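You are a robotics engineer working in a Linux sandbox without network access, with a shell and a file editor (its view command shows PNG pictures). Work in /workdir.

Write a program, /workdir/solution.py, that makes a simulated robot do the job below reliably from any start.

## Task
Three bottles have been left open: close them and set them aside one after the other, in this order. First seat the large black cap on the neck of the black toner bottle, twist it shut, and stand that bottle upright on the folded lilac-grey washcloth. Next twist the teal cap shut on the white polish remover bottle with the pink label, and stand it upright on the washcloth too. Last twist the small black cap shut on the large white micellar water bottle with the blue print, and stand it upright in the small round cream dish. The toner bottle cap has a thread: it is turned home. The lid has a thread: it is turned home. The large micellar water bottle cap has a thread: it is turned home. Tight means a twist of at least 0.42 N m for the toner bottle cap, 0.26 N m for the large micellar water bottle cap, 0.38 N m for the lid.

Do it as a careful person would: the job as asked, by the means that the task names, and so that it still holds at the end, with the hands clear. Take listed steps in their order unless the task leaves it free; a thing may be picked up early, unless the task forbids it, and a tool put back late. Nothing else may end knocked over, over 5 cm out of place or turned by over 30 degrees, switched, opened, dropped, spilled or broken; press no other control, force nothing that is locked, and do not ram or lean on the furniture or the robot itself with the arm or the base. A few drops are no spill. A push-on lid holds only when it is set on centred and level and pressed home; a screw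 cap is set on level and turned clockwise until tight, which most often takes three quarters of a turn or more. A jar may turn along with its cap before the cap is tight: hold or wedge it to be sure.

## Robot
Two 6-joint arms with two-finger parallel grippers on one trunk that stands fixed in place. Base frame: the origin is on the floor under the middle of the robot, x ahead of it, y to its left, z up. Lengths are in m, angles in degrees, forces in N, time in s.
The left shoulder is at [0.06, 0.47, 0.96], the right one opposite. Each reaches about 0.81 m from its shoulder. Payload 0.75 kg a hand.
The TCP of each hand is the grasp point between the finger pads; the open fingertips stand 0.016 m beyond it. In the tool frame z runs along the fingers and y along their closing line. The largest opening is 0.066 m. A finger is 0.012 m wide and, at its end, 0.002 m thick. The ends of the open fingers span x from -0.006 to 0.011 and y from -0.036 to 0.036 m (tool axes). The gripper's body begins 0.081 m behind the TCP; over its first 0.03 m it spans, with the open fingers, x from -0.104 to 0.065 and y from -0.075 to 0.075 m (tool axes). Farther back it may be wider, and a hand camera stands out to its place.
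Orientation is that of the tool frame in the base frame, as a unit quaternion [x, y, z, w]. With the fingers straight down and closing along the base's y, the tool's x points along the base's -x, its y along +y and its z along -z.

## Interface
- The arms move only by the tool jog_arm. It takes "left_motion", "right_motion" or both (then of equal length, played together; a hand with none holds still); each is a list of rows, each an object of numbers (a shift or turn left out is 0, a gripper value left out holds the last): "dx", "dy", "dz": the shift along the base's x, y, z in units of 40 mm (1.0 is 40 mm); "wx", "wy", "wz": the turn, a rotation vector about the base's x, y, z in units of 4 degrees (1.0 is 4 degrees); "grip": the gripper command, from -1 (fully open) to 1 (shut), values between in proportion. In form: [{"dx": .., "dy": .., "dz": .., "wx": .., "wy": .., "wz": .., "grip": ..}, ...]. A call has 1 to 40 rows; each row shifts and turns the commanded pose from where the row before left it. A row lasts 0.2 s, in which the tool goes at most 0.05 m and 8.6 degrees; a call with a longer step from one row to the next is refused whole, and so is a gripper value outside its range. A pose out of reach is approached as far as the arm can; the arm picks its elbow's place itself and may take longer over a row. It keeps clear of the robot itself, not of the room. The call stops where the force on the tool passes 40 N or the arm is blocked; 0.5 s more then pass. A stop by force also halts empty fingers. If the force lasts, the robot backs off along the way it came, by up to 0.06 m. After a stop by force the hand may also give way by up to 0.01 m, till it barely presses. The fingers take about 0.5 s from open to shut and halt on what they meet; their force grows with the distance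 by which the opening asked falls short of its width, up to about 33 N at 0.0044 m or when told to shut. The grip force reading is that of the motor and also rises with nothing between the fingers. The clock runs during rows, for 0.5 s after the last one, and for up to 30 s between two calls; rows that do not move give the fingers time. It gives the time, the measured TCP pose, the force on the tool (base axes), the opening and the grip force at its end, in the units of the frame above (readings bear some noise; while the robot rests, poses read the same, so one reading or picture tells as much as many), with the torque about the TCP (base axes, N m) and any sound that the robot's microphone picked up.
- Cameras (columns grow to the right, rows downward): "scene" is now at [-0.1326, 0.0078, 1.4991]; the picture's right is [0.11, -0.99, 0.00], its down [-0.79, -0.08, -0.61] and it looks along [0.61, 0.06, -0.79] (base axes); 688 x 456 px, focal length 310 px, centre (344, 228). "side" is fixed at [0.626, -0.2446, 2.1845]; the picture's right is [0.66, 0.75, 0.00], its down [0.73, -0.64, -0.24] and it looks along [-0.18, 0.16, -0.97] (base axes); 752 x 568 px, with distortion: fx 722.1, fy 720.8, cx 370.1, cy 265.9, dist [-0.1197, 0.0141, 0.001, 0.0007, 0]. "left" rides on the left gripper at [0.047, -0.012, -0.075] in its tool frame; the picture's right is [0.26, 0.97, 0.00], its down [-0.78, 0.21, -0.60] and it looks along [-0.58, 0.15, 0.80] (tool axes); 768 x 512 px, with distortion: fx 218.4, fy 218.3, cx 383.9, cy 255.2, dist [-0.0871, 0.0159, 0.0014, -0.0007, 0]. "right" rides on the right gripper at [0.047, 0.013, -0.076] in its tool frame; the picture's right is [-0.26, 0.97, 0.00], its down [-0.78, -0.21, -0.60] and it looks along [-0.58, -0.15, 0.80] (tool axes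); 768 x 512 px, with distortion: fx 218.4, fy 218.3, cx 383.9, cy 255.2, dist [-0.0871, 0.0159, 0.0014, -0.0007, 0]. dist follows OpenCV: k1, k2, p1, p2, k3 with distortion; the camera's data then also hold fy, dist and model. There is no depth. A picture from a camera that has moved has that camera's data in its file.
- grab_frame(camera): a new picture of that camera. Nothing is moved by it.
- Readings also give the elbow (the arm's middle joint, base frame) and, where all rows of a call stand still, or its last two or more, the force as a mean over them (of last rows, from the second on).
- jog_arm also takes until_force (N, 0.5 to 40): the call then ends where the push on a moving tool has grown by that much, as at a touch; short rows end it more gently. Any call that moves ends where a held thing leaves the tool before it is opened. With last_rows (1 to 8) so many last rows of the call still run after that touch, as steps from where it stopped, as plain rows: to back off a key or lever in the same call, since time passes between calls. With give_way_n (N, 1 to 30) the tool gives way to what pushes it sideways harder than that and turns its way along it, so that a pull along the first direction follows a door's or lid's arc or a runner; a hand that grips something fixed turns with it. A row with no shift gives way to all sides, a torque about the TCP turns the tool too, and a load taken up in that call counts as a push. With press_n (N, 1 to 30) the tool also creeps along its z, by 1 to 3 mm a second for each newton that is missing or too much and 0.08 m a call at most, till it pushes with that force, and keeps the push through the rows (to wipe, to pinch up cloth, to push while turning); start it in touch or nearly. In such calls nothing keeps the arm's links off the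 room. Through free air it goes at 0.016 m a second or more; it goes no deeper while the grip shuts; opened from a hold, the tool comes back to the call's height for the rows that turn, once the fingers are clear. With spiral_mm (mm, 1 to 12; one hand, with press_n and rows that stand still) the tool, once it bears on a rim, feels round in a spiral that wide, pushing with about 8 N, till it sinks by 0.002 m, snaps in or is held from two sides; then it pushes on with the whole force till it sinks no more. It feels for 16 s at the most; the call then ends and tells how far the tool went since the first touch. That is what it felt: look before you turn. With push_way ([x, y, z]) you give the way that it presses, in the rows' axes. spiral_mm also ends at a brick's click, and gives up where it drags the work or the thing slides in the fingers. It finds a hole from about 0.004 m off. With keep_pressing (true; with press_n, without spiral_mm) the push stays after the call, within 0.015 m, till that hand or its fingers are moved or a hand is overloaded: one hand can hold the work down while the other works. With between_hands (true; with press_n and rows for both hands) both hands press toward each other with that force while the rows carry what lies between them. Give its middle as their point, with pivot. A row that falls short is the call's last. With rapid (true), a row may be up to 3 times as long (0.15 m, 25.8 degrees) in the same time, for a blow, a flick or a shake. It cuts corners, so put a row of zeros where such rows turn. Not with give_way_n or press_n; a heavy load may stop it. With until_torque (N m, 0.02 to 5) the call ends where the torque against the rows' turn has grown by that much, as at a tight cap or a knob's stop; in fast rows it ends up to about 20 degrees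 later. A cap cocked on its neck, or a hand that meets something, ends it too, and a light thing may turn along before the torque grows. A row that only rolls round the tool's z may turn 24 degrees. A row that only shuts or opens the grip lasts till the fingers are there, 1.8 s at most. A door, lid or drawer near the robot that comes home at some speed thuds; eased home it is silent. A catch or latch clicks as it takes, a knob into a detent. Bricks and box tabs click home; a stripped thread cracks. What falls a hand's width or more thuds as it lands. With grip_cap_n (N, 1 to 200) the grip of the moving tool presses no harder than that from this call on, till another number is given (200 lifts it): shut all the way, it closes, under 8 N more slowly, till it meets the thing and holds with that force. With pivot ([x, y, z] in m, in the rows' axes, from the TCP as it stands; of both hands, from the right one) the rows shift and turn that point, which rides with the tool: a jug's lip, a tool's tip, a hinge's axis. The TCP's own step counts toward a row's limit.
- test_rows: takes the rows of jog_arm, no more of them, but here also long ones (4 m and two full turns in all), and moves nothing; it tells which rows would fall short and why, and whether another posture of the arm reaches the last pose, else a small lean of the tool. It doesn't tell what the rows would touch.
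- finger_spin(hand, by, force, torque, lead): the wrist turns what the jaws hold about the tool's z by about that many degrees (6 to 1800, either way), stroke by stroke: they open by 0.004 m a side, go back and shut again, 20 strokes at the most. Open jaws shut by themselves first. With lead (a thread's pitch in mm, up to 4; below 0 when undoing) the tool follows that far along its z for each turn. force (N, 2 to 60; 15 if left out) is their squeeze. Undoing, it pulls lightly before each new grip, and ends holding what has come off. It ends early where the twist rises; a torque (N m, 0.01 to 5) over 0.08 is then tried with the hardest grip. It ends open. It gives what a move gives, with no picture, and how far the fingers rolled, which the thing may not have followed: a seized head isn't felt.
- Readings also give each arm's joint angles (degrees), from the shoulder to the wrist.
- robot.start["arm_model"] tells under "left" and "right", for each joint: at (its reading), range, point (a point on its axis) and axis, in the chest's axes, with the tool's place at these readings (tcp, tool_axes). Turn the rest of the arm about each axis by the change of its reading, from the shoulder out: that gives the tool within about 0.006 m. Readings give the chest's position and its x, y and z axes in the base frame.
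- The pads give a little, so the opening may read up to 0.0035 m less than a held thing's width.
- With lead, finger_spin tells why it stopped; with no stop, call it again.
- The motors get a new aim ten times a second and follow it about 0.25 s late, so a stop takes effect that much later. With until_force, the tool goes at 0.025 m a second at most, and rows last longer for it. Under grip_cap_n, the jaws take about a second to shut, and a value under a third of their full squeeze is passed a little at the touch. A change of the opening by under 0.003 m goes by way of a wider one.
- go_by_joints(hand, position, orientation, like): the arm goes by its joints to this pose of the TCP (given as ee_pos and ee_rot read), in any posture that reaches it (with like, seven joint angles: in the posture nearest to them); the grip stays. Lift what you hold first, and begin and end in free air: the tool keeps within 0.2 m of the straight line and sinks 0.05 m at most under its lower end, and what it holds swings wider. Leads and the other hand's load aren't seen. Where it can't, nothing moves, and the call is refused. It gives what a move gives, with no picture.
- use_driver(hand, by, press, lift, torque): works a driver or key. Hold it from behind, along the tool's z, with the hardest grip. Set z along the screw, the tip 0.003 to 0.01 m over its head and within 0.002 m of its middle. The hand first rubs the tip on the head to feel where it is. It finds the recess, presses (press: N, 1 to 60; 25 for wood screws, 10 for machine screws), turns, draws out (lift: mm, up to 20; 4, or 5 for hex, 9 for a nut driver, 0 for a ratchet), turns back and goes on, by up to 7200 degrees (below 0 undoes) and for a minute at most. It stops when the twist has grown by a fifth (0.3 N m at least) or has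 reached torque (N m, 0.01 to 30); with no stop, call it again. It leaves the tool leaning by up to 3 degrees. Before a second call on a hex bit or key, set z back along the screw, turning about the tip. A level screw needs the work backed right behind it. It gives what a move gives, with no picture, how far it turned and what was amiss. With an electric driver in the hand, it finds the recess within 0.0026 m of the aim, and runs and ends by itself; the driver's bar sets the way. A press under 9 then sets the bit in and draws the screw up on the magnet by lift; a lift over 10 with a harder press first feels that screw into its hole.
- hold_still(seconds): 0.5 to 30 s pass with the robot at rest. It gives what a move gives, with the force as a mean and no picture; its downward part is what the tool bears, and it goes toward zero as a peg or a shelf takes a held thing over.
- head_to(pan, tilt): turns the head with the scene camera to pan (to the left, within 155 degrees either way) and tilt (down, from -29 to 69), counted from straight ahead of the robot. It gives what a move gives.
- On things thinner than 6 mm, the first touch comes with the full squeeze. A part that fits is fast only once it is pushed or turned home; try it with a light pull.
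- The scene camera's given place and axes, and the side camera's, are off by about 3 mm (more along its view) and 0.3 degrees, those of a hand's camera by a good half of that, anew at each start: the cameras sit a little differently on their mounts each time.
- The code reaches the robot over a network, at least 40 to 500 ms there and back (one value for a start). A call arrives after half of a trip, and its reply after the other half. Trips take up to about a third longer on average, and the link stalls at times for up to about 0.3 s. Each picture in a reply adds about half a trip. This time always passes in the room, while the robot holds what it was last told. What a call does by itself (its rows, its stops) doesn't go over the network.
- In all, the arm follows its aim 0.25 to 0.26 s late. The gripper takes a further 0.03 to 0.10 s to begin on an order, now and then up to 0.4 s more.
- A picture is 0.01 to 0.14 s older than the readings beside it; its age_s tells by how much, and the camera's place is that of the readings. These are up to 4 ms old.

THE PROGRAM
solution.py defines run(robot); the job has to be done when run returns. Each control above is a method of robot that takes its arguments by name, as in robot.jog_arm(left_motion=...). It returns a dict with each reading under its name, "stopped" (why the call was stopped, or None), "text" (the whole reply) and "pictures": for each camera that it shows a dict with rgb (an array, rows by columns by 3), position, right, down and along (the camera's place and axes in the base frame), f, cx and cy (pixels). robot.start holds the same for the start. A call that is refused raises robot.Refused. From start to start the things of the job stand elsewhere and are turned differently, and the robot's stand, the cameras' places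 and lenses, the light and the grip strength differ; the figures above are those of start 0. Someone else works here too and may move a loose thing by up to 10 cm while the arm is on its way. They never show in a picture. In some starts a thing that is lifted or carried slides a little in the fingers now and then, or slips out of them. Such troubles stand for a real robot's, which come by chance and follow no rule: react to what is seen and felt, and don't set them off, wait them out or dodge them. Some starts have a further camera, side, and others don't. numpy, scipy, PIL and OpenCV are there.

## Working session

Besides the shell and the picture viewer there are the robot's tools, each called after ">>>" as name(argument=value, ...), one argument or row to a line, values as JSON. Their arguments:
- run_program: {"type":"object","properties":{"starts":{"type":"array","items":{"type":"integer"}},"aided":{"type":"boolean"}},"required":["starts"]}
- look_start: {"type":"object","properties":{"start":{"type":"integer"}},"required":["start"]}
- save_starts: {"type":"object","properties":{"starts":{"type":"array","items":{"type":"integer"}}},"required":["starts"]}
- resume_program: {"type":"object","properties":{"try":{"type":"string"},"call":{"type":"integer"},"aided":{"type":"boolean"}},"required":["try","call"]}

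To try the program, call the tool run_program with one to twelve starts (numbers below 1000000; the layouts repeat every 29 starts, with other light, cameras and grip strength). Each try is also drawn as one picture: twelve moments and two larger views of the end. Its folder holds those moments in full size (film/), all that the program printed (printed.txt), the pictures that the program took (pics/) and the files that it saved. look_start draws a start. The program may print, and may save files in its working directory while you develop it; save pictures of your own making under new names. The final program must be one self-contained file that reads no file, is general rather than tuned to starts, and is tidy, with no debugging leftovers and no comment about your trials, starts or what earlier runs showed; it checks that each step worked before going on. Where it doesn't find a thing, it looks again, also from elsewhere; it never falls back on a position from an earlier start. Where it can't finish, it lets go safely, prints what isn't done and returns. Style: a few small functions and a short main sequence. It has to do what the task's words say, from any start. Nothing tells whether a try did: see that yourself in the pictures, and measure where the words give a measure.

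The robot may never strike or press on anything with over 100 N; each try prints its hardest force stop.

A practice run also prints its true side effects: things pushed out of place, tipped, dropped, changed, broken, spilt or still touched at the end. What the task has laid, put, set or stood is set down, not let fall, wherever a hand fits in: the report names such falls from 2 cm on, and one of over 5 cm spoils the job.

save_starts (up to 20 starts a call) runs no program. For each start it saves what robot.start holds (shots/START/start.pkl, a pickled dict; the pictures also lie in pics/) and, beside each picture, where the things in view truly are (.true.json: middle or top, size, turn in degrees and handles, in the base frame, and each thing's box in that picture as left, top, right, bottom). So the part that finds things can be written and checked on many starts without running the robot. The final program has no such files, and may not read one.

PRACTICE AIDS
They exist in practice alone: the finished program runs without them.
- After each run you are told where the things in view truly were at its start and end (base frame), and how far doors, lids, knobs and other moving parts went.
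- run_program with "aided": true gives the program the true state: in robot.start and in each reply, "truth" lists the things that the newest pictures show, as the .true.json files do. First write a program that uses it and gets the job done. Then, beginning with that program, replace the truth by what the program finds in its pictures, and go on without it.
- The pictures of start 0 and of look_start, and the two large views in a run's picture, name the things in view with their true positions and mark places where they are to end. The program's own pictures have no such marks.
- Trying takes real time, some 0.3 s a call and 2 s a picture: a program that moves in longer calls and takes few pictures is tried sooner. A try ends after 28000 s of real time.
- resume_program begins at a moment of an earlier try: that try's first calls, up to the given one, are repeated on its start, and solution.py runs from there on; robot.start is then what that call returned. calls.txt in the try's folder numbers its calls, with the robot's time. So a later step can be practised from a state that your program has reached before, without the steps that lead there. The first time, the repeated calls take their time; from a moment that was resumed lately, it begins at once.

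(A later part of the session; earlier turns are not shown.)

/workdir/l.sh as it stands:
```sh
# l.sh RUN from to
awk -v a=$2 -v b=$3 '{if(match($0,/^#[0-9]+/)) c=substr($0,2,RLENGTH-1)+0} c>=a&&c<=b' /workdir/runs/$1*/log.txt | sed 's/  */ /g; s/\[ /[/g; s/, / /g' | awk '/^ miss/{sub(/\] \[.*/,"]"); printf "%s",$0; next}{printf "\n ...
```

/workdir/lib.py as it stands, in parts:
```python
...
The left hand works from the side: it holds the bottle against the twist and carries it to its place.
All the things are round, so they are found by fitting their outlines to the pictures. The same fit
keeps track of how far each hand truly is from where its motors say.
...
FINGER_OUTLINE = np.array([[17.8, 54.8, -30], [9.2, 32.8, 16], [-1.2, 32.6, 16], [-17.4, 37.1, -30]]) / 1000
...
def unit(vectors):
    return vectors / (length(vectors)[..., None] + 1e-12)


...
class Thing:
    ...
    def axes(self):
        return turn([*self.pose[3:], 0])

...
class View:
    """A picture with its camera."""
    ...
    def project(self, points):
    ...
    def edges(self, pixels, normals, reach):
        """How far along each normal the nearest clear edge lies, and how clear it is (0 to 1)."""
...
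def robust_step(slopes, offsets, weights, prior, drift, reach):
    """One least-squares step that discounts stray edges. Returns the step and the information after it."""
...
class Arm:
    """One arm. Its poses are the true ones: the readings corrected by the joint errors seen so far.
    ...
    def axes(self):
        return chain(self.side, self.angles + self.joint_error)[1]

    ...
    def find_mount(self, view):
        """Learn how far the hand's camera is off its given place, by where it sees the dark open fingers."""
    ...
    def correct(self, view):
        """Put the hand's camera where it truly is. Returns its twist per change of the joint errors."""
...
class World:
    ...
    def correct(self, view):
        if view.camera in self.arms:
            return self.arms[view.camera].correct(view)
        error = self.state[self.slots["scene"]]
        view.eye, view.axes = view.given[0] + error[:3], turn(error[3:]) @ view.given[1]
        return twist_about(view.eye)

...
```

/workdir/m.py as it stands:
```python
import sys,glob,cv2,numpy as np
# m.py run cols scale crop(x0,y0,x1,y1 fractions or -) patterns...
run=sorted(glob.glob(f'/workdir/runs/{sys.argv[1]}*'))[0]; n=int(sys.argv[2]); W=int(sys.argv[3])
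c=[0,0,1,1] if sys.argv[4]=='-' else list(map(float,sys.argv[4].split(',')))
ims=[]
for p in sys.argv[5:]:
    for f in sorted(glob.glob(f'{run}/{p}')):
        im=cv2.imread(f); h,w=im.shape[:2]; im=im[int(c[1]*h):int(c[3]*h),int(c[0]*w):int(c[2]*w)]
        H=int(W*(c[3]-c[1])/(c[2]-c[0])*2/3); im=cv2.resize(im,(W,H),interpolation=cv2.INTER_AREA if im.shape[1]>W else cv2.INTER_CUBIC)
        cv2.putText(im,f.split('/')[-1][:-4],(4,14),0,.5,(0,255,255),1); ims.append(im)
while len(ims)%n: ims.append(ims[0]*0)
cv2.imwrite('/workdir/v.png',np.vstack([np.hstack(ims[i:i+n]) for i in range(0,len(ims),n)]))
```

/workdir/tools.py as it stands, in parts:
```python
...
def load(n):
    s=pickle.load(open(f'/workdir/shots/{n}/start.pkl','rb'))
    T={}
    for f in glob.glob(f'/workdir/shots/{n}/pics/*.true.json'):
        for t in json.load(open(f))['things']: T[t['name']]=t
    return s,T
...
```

View /workdir/v.png

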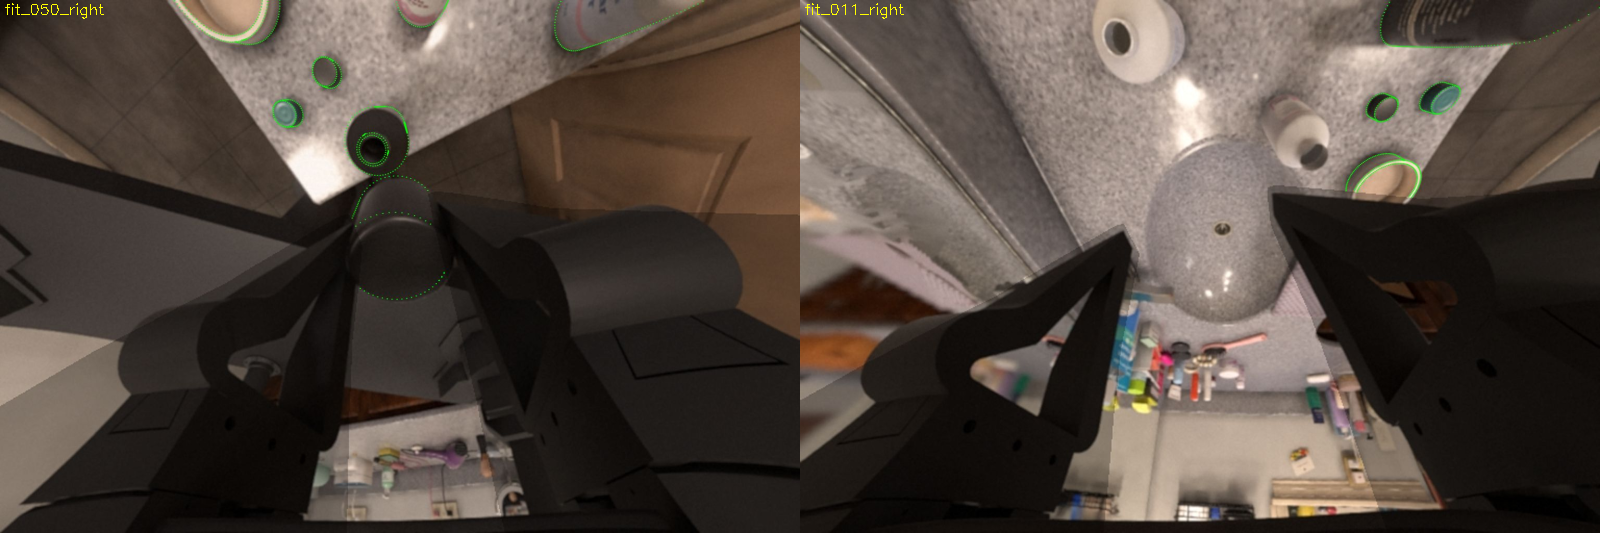

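```bash
cd /workdir && df -h . | tail -1; du -sh runs; ls runs/014_start1/pics | head -4; cat > a16.py <<'E'
from tools import *
from lib import *
class R: pass
def lsq(arm,view):
    err=np.zeros(3)
    for reach in (10,6,4,2,2):
        arm.mount_error=err; arm.correct(view)
        P=[];Tn=[]
        for sign in (1,-1):
            c=FINGER_OUTLINE*[1,sign,1]
            for a,b in zip(c,c[1:]):
                P.append(np.linspace(a,b,22)[1:-1]); Tn.append(np.tile(unit(b-a),(20,1)))
        P=np.vstack(P)@arm.axes.T+arm.tcp; Tn=np.vstack(Tn)@arm.axes.T
        px=view.project(P); n=unit(view.project(P+.001*Tn)-px)[:,::-1]*[-1,1]
        off,cl=view.edges(px,n,reach)
        S=np.stack([((view.project(P-1e-4*e)-px)*n).sum(1)/1e-4 for e in arm.axes.T],1)
        err=err+robust_step(S,off,cl,np.eye(3)/.002**2,err,reach)[0]
    return err,np.median(np.abs(off).reshape(6,-1),1).round(1)
for n in range(12):
    s,T=load(n); r=R(); r.start=s; out=[]
    for side in ('right','left'):
        arm=Arm(r,side,np.zeros(6)); v=View(s['pictures'][side]); arm.correct(v); arm.find_mount(v); m=arm.mount_error.copy()
        e,res=lsq(arm,v); out+=[m*1e3,(e*1e3).round(1),res]
    print(n,*out)
E
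python3 a16.py | sed 's/  */ /g'
```

```text
/dev/vda        252G  2.7G   79G   4% /
617M	runs
000_left.json
000_left.png
000_right.json
000_right.png
0 [-0.5 -1. 1. ] [-0.4 -1. 0.6] [0.3 0.2 0.1 0.4 0.2 0.1] [ 4. -2. -1.5] [ 0.6 -1.9 -1.1] [0.7 0.8 0.5 0.7 0.5 0.6]
1 [0.5 0.5 0. ] [ 0.7 0.8 -0.3] [0.1 0.1 0.1 0.2 0.1 0.1] [-1.5 2. 3. ] [-1.2 1.7 2.1] [0.2 0.1 0.2 0.2 0.5 0.2]
2 [0.5 0.5 0. ] [0.4 0.3 0.4] [0.1 0.1 0.1 0.3 0.1 0.1] [1.5 0.5 2.5] [1.5 0.3 2.5] [0.2 0.3 0.2 0.1 0.2 0.2]
3 [-1. 1. 0.5] [-1. 0.9 0.1] [0.2 0. 0.1 0.2 0.1 0.3] [1. 0.5 0. ] [1. 0.6 0.1] [0.3 0.1 0.2 0.1 0.1 0.1]
4 [ 1. 0.5 -1. ] [ 1. 0.3 -0.5] [0.1 0.2 0.2 0.3 0.5 0.2] [ 0.5 -1. -2.5] [ 0.6 -1.3 -2.7] [0.2 0.2 0.3 0.1 0.1 0.1]
5 [-1. -0.5 -1. ] [-1.3 -0.7 -0.3] [0.1 0.1 0.1 0.1 0.1 0.1] [-2. 3. -0.5] [-1.9 2.8 -0.9] [0.7 0.2 0.2 0.1 0.3 0.2]
6 [ 0. 1. -1.] [ 0.1 1. -1.1] [0.1 0.2 0.1 0.2 0.2 0.1] [ 2.5 -1.5 0. ] [ 2.5 -1.3 -0.2] [0.3 0.1 0.3 0.1 0.1 0.1]
7 [ 1.5 -1.5 -1.5] [ 1.4 -1.3 -1.4] [0.1 0.2 0.1 0.3 0.1 0.1] [ 0. -1. -0.5] [-0.4 -1. 0.2] [0.2 0.7 0.2 0.5 0.3 0.2]
8 [-3.5 -1.5 1.5] [-3.5 -1.3 1.4] [0.2 0.3 0.2 0.2 0.1 0.5] [-2. -0.5 0.5] [-1.9 -0.4 0.4] [0.7 0.1 0.2 0.2 0. 0.1]
9 [0.5 1.5 0.5] [ 0.7 1.8 -0.3] [0.1 0.1 0.1 0.3 0.1 0.1] [-0.5 0.5 4. ] [-0.3 0.6 3.4] [0.7 1.1 0.9 0.1 0.3 0.1]
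10 [ 3. -1. -2.] [ 3.1 -1. -2. ] [0.1 0.1 0.1 0.2 0.2 0.1] [1. 0.5 0. ] [0.7 0.5 0.9] [0.2 0.4 0.1 0.1 0.1 0.1]
11 [ 0. -0.5 -0.5] [ 0.1 -0.4 -0.5] [0.2 0.2 0. 0.3 0.1 0.3] [-1. 1. 2.5] [-0.7 1.1 1.8] [0.2 0.5 0.2 0.1 0.1 0.1]
```

```bash
cd /workdir && grep -B4 "<< tighten" runs/014_start1/log.txt runs/014_start5/log.txt -h | sed 's/  */ /g; s/ p \[[^]]*\]//' | cut -c1-120; cat > solution.py <<'E'
import numpy as np
def run(robot):
    r=robot.grab_frame(camera='right')
    for i in range(22):
        r=robot.jog_arm(right_motion=[{'wz':-3/4}])
        T={t['name']:t for t in r['truth']}
        print(i,r['right_joint angles'][6],r['right_torque'][2],r['left_torque'][2],r['right_ee_pos'][2],r['right_opening'],[(T[n]['yaw'],T[n]['tilt']) for n in ('large micellar water bottle cap','large micellar water bottle')],*[l for l in r['text'].split('\n') if l.split(':')[0] not in robot.start and 'allow' not in l])
E
```

```text
#108 133s R2 F [4.3, 3.3, 3.2] T [-0.56, 0.7, 0.02] o 0.0381 32.5 q [-3.2, 83.4, 71.9]
#109 134s R2 F [-0.7, -1.4, 0.1] T [-0.4, 0.51, 0.47] o 0.0381 33.2 q [-3.1, 83.4, 85.0]
#110 135s R1 F [8.4, 4.8, 4.5] T [-0.63, 0.62, 0.56] o 0.0381 33.2 q [-3.1, 83.3, 88.9]
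#111 136s R1 F [1.3, 0.0, -2.8] T [-0.1, -0.09, 0.7] o 0.0381 33.1 q [-3.1, 83.1, 92.3]
<< tighten #111 | lar [ 0.4228 -0.1957 0.9653] err[-0.6 1.1 0.3] yaw 116 tilt 1 z[0.964, 1.005]
--
#249 300s R1 F [-8.8, -9.4, 5.3] T [0.36, -0.27, 0.5] o 0.0262 33.0 q [-4.1, 77.4, 88.8]
#250 301s R1 F [-5.5, -6.1, 6.8] T [0.05, -0.13, 0.39] o 0.0262 33.4 q [-4.1, 77.4, 93.2]
#251 302s R1 F [-5.2, -6.6, 6.5] T [0.23, -0.26, 0.52] o 0.0262 32.7 q [-4.1, 77.4, 97.1]
#252 302s R1 F [-10.7, -11.1, 4.5] T [0.24, -0.32, 0.58] o 0.0259 33.0 q [-4.1, 77.4, 100.7]
<< tighten #252 | tea [ 0.4403 -0.1889 0.9408] err[-0.7 2. 1.8] yaw 166 tilt 1 z[0.939, 0.957]
--
#391 469s R2 F [2.8, 1.6, 10.8] T [-0.35, 0.45, 0.03] o 0.0234 33.7 q [-3.1, 78.2, 71.2]
#392 470s R2 F [0.5, 0.4, 9.0] T [-0.21, 0.45, 0.33] o 0.0234 33.0 q [-3.1, 78.1, 85.3]
#393 470s R1 F [3.5, 2.5, 10.2] T [-0.32, 0.49, 0.36] o 0.0234 32.9 q [-3.0, 78.1, 89.0]
#394 471s R1 F [5.7, 3.8, 12.7] T [-0.31, 0.57, 0.4] o 0.0234 32.6 q [-3.0, 78.0, 92.9]
<< tighten #394 | sma [ 0.4355 -0.1958 0.9425] err[-2.5 1. 2.5] yaw 106 tilt 0 z[0.94, 0.959]
--
#75 132s R2 F [-0.7, 0.2, -2.7] T [0.01, 0.0, 0.09] o 0.0372 33.4 q [-2.6, 79.4, 71.4]
#76 133s R2 F [0.1, -0.8, -3.1] T [0.01, 0.0, 0.47] o 0.0372 33.4 q [-2.7, 79.5, 85.0]
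#77 134s R1 F [1.5, -0.6, -1.3] T [-0.24, 0.08, 0.56] o 0.0372 32.7 q [-2.8, 79.5, 88.8]
#78 136s R1 F [1.2, 0.1, -1.6] T [-0.1, -0.03, 0.7] o 0.0372 33.0 q [-2.7, 79.5, 92.5]
<< tighten #78 | lar [ 0.3827 -0.1818 0.965 ] err[-5.7 1.1 2. ] yaw 90 tilt 1 z[0.963, 1.004]
--
#238 398s R2 F [6.9, 5.0, 8.8] T [0.15, 0.35, 0.23] o 0.0262 33.5 q [-2.1, 78.4, -4.3]
#239 399s R1 F [-0.5, 0.1, 2.9] T [0.23, -0.25, 0.38] o 0.0262 32.6 q [-2.1, 78.4, -0.9]
#240 400s R1 F [-0.4, 0.4, 3.3] T [0.17, -0.29, 0.49] o 0.0262 33.2 q [-2.1, 78.5, 2.6]
#241 402s R1 F [-1.8, -1.2, 2.3] T [0.18, -0.33, 0.6] o 0.0262 33.2 q [-2.1, 78.5, 6.3]
<< tighten #241 | tea [ 0.4309 -0.1663 0.9418] err[-3.1 -1.5 2.8] yaw 118 tilt 1 z[0.939, 0.957]
```

```bash
cd /workdir && sh l.sh 014_start5 192 242 150 | grep -v "^$\|LOOK" | sed 's/o 0.02[0-9]* 3[0-9.]* //'
```

```text
#192 321s R1 p [0.4341 -0.1609 0.9746] F [5.2 4.1 8.9] T [-0.22 0.41 -0.03] q [-2.6 81.4 -168.0] miss [0.4 0.4 1.9]
#193 322s R2 p [0.4344 -0.1605 0.9728] F [12.0 9.9 17.1] T [-0.29 0.52 -0.03] q [-2.5 80.8 -168.0] miss [0.7 0.8 3.1]
#194 324s R3 p [0.4341 -0.1608 0.9732] F [14.4 13.4 7.7] T [-0.27 0.38 -0.01] q [-2.6 80.1 -167.6] miss [0.4 0.5 6.4]
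 HELD teal cap True 0.97 [-0.8 -0.5 20.5] [-0.014 0.001 -1. ] foot [0.4302 -0.1678 0.9517] err[-7. -2. -1.3] yaw -98 tilt 1 z[0.953 0.971]
#196 332s R10 press_n=8 spiral_mm=4 p [0.4343 -0.159 0.9614] F [1.9 0.4 1.8] T [0.16 -0.03 0.04] q [-2.6 75.6 -167.3] the right tool wen
#197 334s R2 p [0.4348 -0.159 0.9633] F [-8.4 -6.7 -1.4] T [0.04 -0.16 -0.02] q [-2.2 78.3 -168.2] miss [0.5 0.1 5.1]
 HELD teal cap True 0.95 [-1. -0.1 20.4] [0.005 0.01 -1. ] foot [0.4309 -0.1663 0.9418] err[-7.1 -2.5 -2.2] yaw -98 tilt 1 z[0.943 0.962]
<< seat #198 | pol [0.4287 -0.1696 0.8199] err[-8.3 -4.1 -0.6] yaw 147 tilt 1 z[0.82 0.953] | tea [0.4309 -0.1663 0.9418] err[-7.1 -2.5 -2.2] yaw -98 
>> tighten #198 teal cap
#199 336s R2 p [0.4349 -0.1598 0.9642] F [-14.6 -11.9 -4.5] T [0.26 -0.29 0.02] q [-2.4 78.7 -153.5]
#200 338s R2 p [0.4345 -0.1593 0.9644] F [-11.9 -10.0 -3.3] T [0.07 -0.18 0.03] q [-2.7 78.8 -138.5]
#201 339s R2 p [0.4342 -0.1589 0.9645] F [-9.3 -8.1 -1.8] T [0.03 0.11 0.03] q [-3.0 78.8 -123.0]
#202 340s R2 p [0.4341 -0.158 0.9649] F [-15.8 -11.1 -5.8] T [0.3 -0.27 0.03] q [-3.0 79.4 -108.2]
#203 342s R2 p [0.4337 -0.158 0.965] F [-15.2 -12.4 -4.8] T [0.34 -0.28 0.03] q [-3.3 79.7 -92.9]
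#204 343s R2 p [0.4339 -0.1575 0.9648] F [-14.9 -11.2 -4.8] T [0.32 -0.24 0.04] q [-3.3 80.3 -78.0]
#205 344s R2 p [0.4344 -0.1575 0.9646] F [-8.9 -7.5 -2.1] T [0.08 -0.1 0.06] q [-3.3 80.9 -62.6]
#206 346s R2 p [0.4345 -0.1576 0.9647] F [-15.8 -12.4 -4.5] T [0.24 -0.37 0.08] q [-3.2 81.2 -47.9]
#207 347s R2 p [0.4342 -0.1576 0.9648] F [-13.7 -11.4 -5.0] T [0.29 -0.3 0.06] q [-3.1 81.4 -33.3]
#208 348s R2 p [0.4349 -0.158 0.965] F [-9.8 -7.8 -3.2] T [0.19 -0.35 0.07] q [-3.0 81.9 -18.3]
#209 350s R2 p [0.4351 -0.1582 0.9653] F [-14.6 -11.3 -4.1] T [0.26 -0.33 0.04] q [-2.4 82.5 -3.6]
#210 351s R2 p [0.4357 -0.1588 0.9651] F [-7.6 -5.6 -0.9] T [0.21 -0.35 0.07] q [-2.3 82.6 11.2]
#211 352s R2 p [0.4357 -0.1588 0.9651] F [-1.5 -1.8 2.5] T [-0.26 0.16 0.01] q [-2.2 82.6 26.3]
#212 354s R2 p [0.4361 -0.1589 0.9644] F [-5.7 -4.5 -0.3] T [0.09 -0.17 0.03] q [-1.7 82.3 41.1]
#213 355s R2 p [0.4366 -0.1588 0.964] F [-4.0 -2.9 -0.7] T [0.23 -0.3 0.03] q [-1.4 82.2 56.1]
#214 356s R2 p [0.437 -0.1593 0.9626] F [2.0 0.6 0.8] T [0.0 0.03 0.03] q [-1.1 81.9 70.7]
#215 358s R2 p [0.4376 -0.1592 0.961] F [9.7 7.9 6.7] T [-0.34 0.1 0.07] q [-0.9 81.4 85.4]
#216 359s R2 p [0.4374 -0.1593 0.9609] F [14.7 11.0 8.8] T [-0.16 0.23 0.04] q [-1.0 80.8 100.7]
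#217 361s R2 p [0.4372 -0.1594 0.9608] F [12.1 9.0 8.2] T [-0.18 0.19 0.04] q [-1.0 80.2 115.5]
#218 362s R2 p [0.4371 -0.1592 0.9608] F [14.0 11.6 9.3] T [-0.25 0.31 0.06] q [-1.1 79.7 130.7]
#219 363s R2 p [0.4369 -0.1589 0.9606] F [13.5 10.5 9.0] T [-0.28 0.23 0.1] q [-1.3 79.4 145.7]
#220 365s R2 p [0.4367 -0.1586 0.9605] F [14.4 11.0 9.6] T [-0.38 0.19 0.07] q [-1.5 79.2 160.9]
#221 366s R2 p [0.4371 -0.1591 0.9608] F [-6.2 -5.5 -10.6] T [0.1 -0.63 0.02] q [-1.2 79.1 160.8] miss [0.4 -0.5 0.3]
#222 368s R2g p [0.4372 -0.1579 0.9622] F [-3.1 -1.3 -8.0] T [0.16 -0.33 -0.05] o 0.043 0.1 q [-0.6 79.2 160.6]
#223 377s R40 p [0.4346 -0.1555 0.971] F [16.0 13.3 2.1] T [-0.18 0.21 -0.02] o 0.043 0.0 q [-3.6 80.7 -118.1]
#224 379s R7 p [0.4336 -0.1553 0.9716] F [2.8 3.4 -4.3] T [0.22 -0.32 -0.01] o 0.043 0.1 q [-2.7 79.6 -167.8] miss [-1.1 3.6 8.2]
#225 380s R2 p [0.4352 -0.159 0.9697] F [2.3 3.3 6.2] T [-0.3 0.24 -0.04] o 0.043 0.1 q [-2.4 79.5 -168.0] miss [0.4 0. 8.4]
#226 382s R2 p [0.4348 -0.1594 0.962] F [1.6 1.6 6.5] T [-0.24 0.31 0.01] o 0.043 0.0 q [-2.4 79.2 -168.0] miss [-0. -0.4 0.8]
#227 383s R2g p [0.4346 -0.1591 0.9614] F [-1.4 -0.8 5.9] T [-0.13 0.0 -0.04] q [-2.2 79.1 -168.0]
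#228 384s R2 p [0.4341 -0.1586 0.9612] F [-9.4 -7.5 0.3] T [0.12 -0.41 0.07] q [-2.2 79.1 -153.5]
#229 386s R2 p [0.434 -0.158 0.9611] F [-10.1 -7.8 0.1] T [0.17 -0.39 0.07] q [-2.2 79.1 -138.7]
#230 387s R2 p [0.4338 -0.1577 0.961] F [-2.8 0.3 5.6] T [-0.3 0.14 0.06] q [-2.0 79.1 -124.0]
#231 389s R2 p [0.4334 -0.1574 0.9608] F [-13.7 -9.7 -0.4] T [0.24 -0.47 0.08] q [-2.0 79.1 -108.8]
#232 390s R2 p [0.4337 -0.1569 0.9606] F [3.7 5.3 8.0] T [-0.28 0.4 0.02] q [-2.0 79.0 -93.7]
#233 391s R2 p [0.4337 -0.1569 0.9605] F [-7.2 -4.5 0.0] T [0.24 -0.35 0.06] q [-1.9 78.9 -79.1]
#234 393s R2 p [0.4341 -0.1568 0.9602] F [3.8 4.9 7.7] T [-0.15 0.37 0.04] q [-1.9 78.8 -63.7]
#235 394s R2 p [0.4345 -0.1569 0.9601] F [-1.4 0.5 4.1] T [0.14 -0.11 0.09] q [-1.8 78.7 -48.8]
#236 395s R2 p [0.4346 -0.157 0.9599] F [-2.3 -0.3 3.0] T [0.2 -0.25 0.07] q [-1.9 78.6 -34.0]
#237 397s R2 p [0.435 -0.1574 0.9598] F [-3.4 -2.2 1.6] T [0.34 -0.33 0.1] q [-1.9 78.6 -19.1]
#238 398s R2 p [0.4355 -0.1577 0.9598] F [6.9 5.0 8.8] T [0.15 0.35 0.23] q [-2.1 78.4 -4.3]
#239 399s R1 p [0.4354 -0.1577 0.9598] F [-0.5 0.1 2.9] T [0.23 -0.25 0.38] q [-2.1 78.4 -0.9]
#240 400s R1 p [0.4354 -0.1578 0.9598] F [-0.4 0.4 3.3] T [0.17 -0.29 0.49] q [-2.1 78.5 2.6]
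#241 402s R1 p [0.4353 -0.1577 0.9597] F [-1.8 -1.2 2.3] T [0.18 -0.33 0.6] q [-2.1 78.5 6.3]
<< tighten #241 | tea [0.4309 -0.1663 0.9418] err[-3.1 -1.5 2.8] yaw 118 tilt 1 z[0.939 0.957]
>> let_go #241 teal cap
#242 403s R2 p [0.4356 -0.1575 0.9598] F [12.7 12.0 8.5] T [-0.57 0.44 0.04] q [-2.1 78.3 6.0] miss [0.3 0.2 0.1]
```

>>> resume_program(
  try="014_start1",
  call=391,
  aided=true,
)

```text
start 1: the program ran to its end; ended at 487 s after 23 calls; force stops 0; side effects: micellar is still touched; micellar/cap is still touched; picture: runs/015_start1/film.png
truly, at the start (base frame, m): toner bottle middle [0.414, -0.221, 0.898], turned -47.0 degrees; washcloth middle [0.625, 0.141, 0.825], its own corners [[0.689, 0.287, 0.823], [0.474, 0.107, 0.823], [0.476, 0.101, 0.829], [0.691, 0.28, 0.829]], 53% lying open; polish remover bottle middle [0.584, -0.242, 0.886], turned 46.0 degrees; large micellar water bottle middle [0.544, -0.327, 0.887], turned -2.0 degrees; trinket dish middle [0.457, -0.003, 0.837], turned 96.0 degrees; toner bottle cap middle [0.339, -0.113, 0.84], turned -135.0 degrees; large micellar water bottle cap middle [0.431, -0.106, 0.829], turned -135.0 degrees; lid middle [0.382, -0.071, 0.829], turned -135.0 degrees
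truly, at the end (base frame, m): toner bottle middle [0.679, 0.19, 0.906], turned -10.0 degrees; washcloth middle [0.625, 0.141, 0.825], its own corners [[0.689, 0.287, 0.823], [0.474, 0.107, 0.823], [0.476, 0.101, 0.829], [0.691, 0.28, 0.829]], 53% lying open; polish remover bottle middle [0.622, 0.134, 0.895], turned 87.0 degrees; large micellar water bottle middle [0.434, -0.198, 0.887], turned 14.0 degrees; trinket dish middle [0.457, -0.003, 0.837], turned 96.0 degrees; large micellar water bottle cap middle [0.434, -0.198, 0.949], turned 93.0 degrees; lid middle [0.622, 0.134, 0.956], turned -164.0 degrees; cold tap middle [0.883, -0.202, 0.866], turned to 0.0 degrees (shut 0.0, open 120.0)
truly, parts that move: cold tap turns from 0 (shut) to 120 (open) degrees: 0 at the start, 0 to 0 on the way, 0 at the end; door knob turns from 0 (shut) to 50 (open) degrees: -0 at the start, -0 to -0 on the way, -0 at the end; hot tap turns from 0 (shut) to 120 (open) degrees: 0 at the start, 0 to 0 on the way, 0 at the end; floss box lid turns from 0 (shut) to 110 (open) degrees: -0 at the start, -0 to -0 on the way, -0 at the end
0 74.2 0.09 -0.04 0.9566 0.0234 [(125.0, 0), (18.0, 0)]
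1 77.3 0.21 -0.1 0.9566 0.0234 [(122.0, 0), (18.0, 0)]
2 79.9 0.26 -0.12 0.9565 0.0234 [(119.0, 0), (18.0, 0)]
3 82.6 0.25 -0.18 0.9565 0.0234 [(117.0, 0), (18.0, 0)]
4 85.5 0.33 -0.2 0.9565 0.0234 [(114.0, 0), (18.0, 0)]
5 88.1 0.35 -0.32 0.9564 0.0234 [(111.0, 0), (18.0, 0)]
6 91.0 0.45 -0.33 0.9564 0.0234 [(108.0, 1), (18.0, 0)]
7 93.5 0.5 -0.4 0.9564 0.0234 [(106.0, 1), (18.0, 0)]
8 96.3 0.6 -0.43 0.9563 0.0234 [(103.0, 1), (18.0, 0)]
9 99.5 0.53 -0.47 0.9563 0.0234 [(100.0, 1), (18.0, 0)]
10 102.2 0.58 -0.5 0.9563 0.0234 [(97.0, 1), (18.0, 0)]
11 105.2 0.71 -0.54 0.9563 0.0234 [(95.0, 1), (15.0, 0)]
12 107.8 0.77 -0.54 0.9561 0.0234 [(93.0, 0), (14.0, 0)]
13 110.8 0.74 -0.56 0.9561 0.0238 [(93.0, 0), (14.0, 0)]
14 114.0 0.77 -0.57 0.9564 0.0241 [(93.0, 0), (14.0, 0)]
15 117.1 0.65 -0.52 0.9564 0.0241 [(93.0, 0), (14.0, 0)]
16 120.9 0.36 -0.29 0.9564 0.0241 [(94.0, 0), (14.0, 0)]
17 122.9 0.75 -0.61 0.9563 0.0238 [(93.0, 0), (14.0, 0)]
18 126.3 0.47 -0.39 0.9562 0.0234 [(93.0, 0), (14.0, 0)]
19 129.6 0.44 -0.33 0.9562 0.0231 [(93.0, 0), (14.0, 0)]
20 131.8 0.68 -0.49 0.9562 0.0227 [(93.0, 1), (14.0, 0)]
21 134.5 0.71 -0.52 0.956 0.0227 [(93.0, 1), (14.0, 0)]
```

```bash
cd /workdir && cat > solution.py <<'E'
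import numpy as np
def run(robot):
    def show(r,tag):
        T={t['name']:t for t in r.get('truth',[])}
        print(tag,round(r['t'],1),r['right_ee_pos'],r['right_ft_force'],r['right_torque'][2],r['right_joint angles'][4:],'L',r['left_ee_pos'],[(T[n]['centre'],T[n]['yaw'],T[n]['tilt']) for n in ('lid','polish remover bottle')],*[l for l in r['text'].split('\n') if l.split(':')[0] not in robot.start and 'allow' not in l and 'mean' not in l])
    show(robot.start,'start')
    J=lambda rows,tag,**k: show(robot.jog_arm(right_motion=rows,**k),tag)
    J([{}]*15,'press',press_n=4)
    J([{}]*3,'still')
    J([{}]*10,'spiral',press_n=6,spiral_mm=4)
    J([{}]*10,'press',press_n=4)
    J([{'wz':-10/4}]*33,'spin',press_n=4,until_torque=0.2)
    J([{}]*2,'still')
    for i in range(5): J([{'wz':-1}],'fine')
E
```

```text
(no output)
```

>>> resume_program(
  try="014_start5",
  call=191,
  aided=true,
)

```text
start 5: the program ran to its end; ended at 349 s after 11 calls; force stops 0; side effects: nail remover is still touched; nail remover/cap is still touched; picture: runs/016_start5/film.png
truly, at the start (base frame, m): toner bottle middle [0.389, -0.182, 0.898], turned 46.0 degrees; washcloth middle [0.625, 0.141, 0.825], its own corners [[0.689, 0.287, 0.823], [0.474, 0.107, 0.823], [0.476, 0.101, 0.829], [0.691, 0.28, 0.829]], 53% lying open; polish remover bottle middle [0.505, -0.137, 0.886], turned 150.0 degrees; large micellar water bottle middle [0.491, -0.286, 0.887], turned 157.0 degrees; trinket dish middle [0.469, -0.018, 0.837], turned -7.0 degrees; toner bottle cap middle [0.339, -0.113, 0.84], turned -135.0 degrees; lid middle [0.382, -0.071, 0.829], turned -135.0 degrees; large micellar water bottle cap middle [0.431, -0.106, 0.829], turned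 -135.0 degrees
truly, at the end (base frame, m): toner bottle middle [0.673, 0.197, 0.906], turned 83.0 degrees; washcloth middle [0.625, 0.141, 0.825], its own corners [[0.689, 0.287, 0.823], [0.474, 0.107, 0.823], [0.476, 0.101, 0.829], [0.691, 0.28, 0.829]], 53% lying open; polish remover bottle middle [0.436, -0.164, 0.887], turned 143.0 degrees; large micellar water bottle middle [0.491, -0.286, 0.887], turned 157.0 degrees; trinket dish middle [0.469, -0.018, 0.837], turned -7.0 degrees; lid middle [0.437, -0.163, 0.948], turned -2.0 degrees; large micellar water bottle cap middle [0.431, -0.106, 0.829], turned -135.0 degrees; toner bottle cap middle [0.674, 0.197, 0.99], turned 130.0 degrees; cold tap middle [0.883, -0.202, 0.866], turned to 0.0 degrees (shut 0.0, open 120.0)
truly, parts that move: cold tap turns from 0 (shut) to 120 (open) degrees: 0 at the start, 0 to 0 on the way, 0 at the end; door knob turns from 0 (shut) to 50 (open) degrees: -0 at the start, -0 to -0 on the way, -0 at the end; hot tap turns from 0 (shut) to 120 (open) degrees: 0 at the start, 0 to 0 on the way, 0 at the end; floss box lid turns from 0 (shut) to 110 (open) degrees: -0 at the start, -0 to -0 on the way, -0 at the end
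start 319.6 [0.4338, -0.1613, 0.9751] [4.5, 3.3, 9.0] -0.01 [-2.6, 81.7, -168.0] L [0.4402, -0.1622, 0.8935] [([0.436, -0.166, 0.964], -98.0, 0), ([0.435, -0.166, 0.889], 147.0, 0)]
press 323.5 [0.4344, -0.1605, 0.9729] [-6.1, -4.9, 4.3] 0.05 [-2.6, 81.0, -167.9] L [0.4406, -0.1611, 0.8914] [([0.437, -0.165, 0.962], -98.0, 1), ([0.435, -0.165, 0.887], 147.0, 0)]
still 325.1 [0.4344, -0.1604, 0.9729] [-4.0, -4.6, 3.6] 0.04 [-2.6, 81.0, -167.9] L [0.4406, -0.1611, 0.8914] [([0.437, -0.165, 0.962], -98.0, 1), ([0.435, -0.165, 0.887], 147.0, 0)]
spiral 332.1 [0.4329, -0.1598, 0.9614] [1.8, 1.9, 1.9] 0.01 [-2.6, 78.6, -167.7] L [0.4407, -0.1611, 0.8915] [([0.436, -0.165, 0.951], -98.0, 0), ([0.435, -0.165, 0.887], 147.0, 0)] the right tool went since the first touch: [-0.0015, 0.0002, -0.0115] stopped in row 10 (right hand): it sank and bears again, or is held from two sides; the commanded pose is now the measured one
press 335.1 [0.4338, -0.1595, 0.9613] [4.3, 3.7, 10.4] -0.02 [-2.6, 77.7, -167.7] L [0.4413, -0.1606, 0.8915] [([0.436, -0.165, 0.951], -98.0, 0), ([0.436, -0.165, 0.887], 147.0, 1)]
spin 341.7 [0.4382, -0.1608, 0.9558] [2.2, 1.7, 0.4] -0.33 [4.6, 81.9, 77.4] L [0.4413, -0.1607, 0.8917] [([0.436, -0.164, 0.948], 12.0, 1), ([0.436, -0.165, 0.887], 146.0, 1)] stopped in row 26 (right hand): the torque grew by the amount asked; the commanded pose is now the measured one
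still 343.0 [0.4382, -0.1608, 0.9559] [1.0, 1.2, 0.4] -0.32 [4.6, 81.9, 77.3] L [0.4413, -0.1607, 0.8917] [([0.437, -0.164, 0.948], 12.0, 1), ([0.436, -0.165, 0.887], 146.0, 1)]
fine 344.2 [0.4383, -0.1608, 0.9559] [10.5, 6.4, 4.5] 0.4 [4.6, 81.9, 78.5] L [0.4414, -0.1607, 0.8917] [([0.437, -0.164, 0.948], 11.0, 1), ([0.436, -0.165, 0.887], 146.0, 1)]
fine 345.4 [0.4384, -0.1602, 0.9559] [14.3, 10.8, 9.4] 0.44 [4.6, 81.6, 82.6] L [0.4417, -0.1605, 0.8917] [([0.437, -0.163, 0.948], 6.0, 1), ([0.436, -0.164, 0.887], 145.0, 1)]
fine 346.5 [0.4381, -0.1603, 0.9559] [13.7, 10.6, 9.8] 0.58 [4.5, 80.9, 86.0] L [0.4417, -0.1605, 0.8917] [([0.437, -0.163, 0.948], 3.0, 1), ([0.436, -0.164, 0.887], 145.0, 1)]
fine 347.8 [0.4379, -0.1602, 0.9559] [14.0, 10.3, 9.6] 0.68 [4.2, 80.6, 89.8] L [0.4417, -0.1605, 0.8917] [([0.437, -0.163, 0.948], 0.0, 1), ([0.436, -0.164, 0.887], 144.0, 1)]
fine 348.9 [0.4379, -0.1602, 0.9559] [14.0, 10.2, 9.0] 0.73 [4.2, 80.4, 93.4] L [0.4418, -0.1604, 0.8917] [([0.437, -0.163, 0.948], -2.0, 1), ([0.436, -0.164, 0.887], 143.0, 1)]
```

```bash
cd /workdir && sh l.sh 014_start1 400 430 150 | grep "LOOK\|<<"; ls runs/014_start1/fit_4* runs/014_start1/fit_1[12]*; python3 m.py 014_start1 2 800 - 'fit_41[0-9]*' 'fit_12[0-9]*'
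```

```text
<< carry #407 | mic [0.4352 -0.1969 0.8199] err[-23.9 -192.6 -51.2] yaw 29 tilt 0 z[0.871 1.005]
#408 LOOK scene shift [-0.1 -0.1 0.1] [0. -0. 0.] dis=0.64 ton=0.74 pol=0.70
#409 LOOK right shift [0. 0. 0.] [0. 0. 0.] [-1. -0.2 -0.1 3.4 1.1 1. ] [0. 1. -0.5]
<< let_go #424 | mic [0.4579 -0.0017 0.8281] err[-3.1 1.3 3.1] yaw 29 tilt 0 z[0.825 0.959]
<< set_down #424 | mic [0.4579 -0.0017 0.8281] err[-3.1 1.3 3.1] yaw 29 tilt 0 z[0.825 0.959]
#426 LOOK scene shift [-0.1 -0.1 0.1] [0. -0. -0.] dis=0.65 ton=0.76 pol=0.76 mic=0.67
<< stand #426 | mic [0.4573 -0.0019 0.8281] err[-3.7 1.1 3.1] yaw 29 tilt 0 z[0.825 0.959]
runs/014_start1/fit_122_scene.jpg
runs/014_start1/fit_123_right.jpg
runs/014_start1/fit_408_scene.jpg
runs/014_start1/fit_409_right.jpg
runs/014_start1/fit_426_scene.jpg
```

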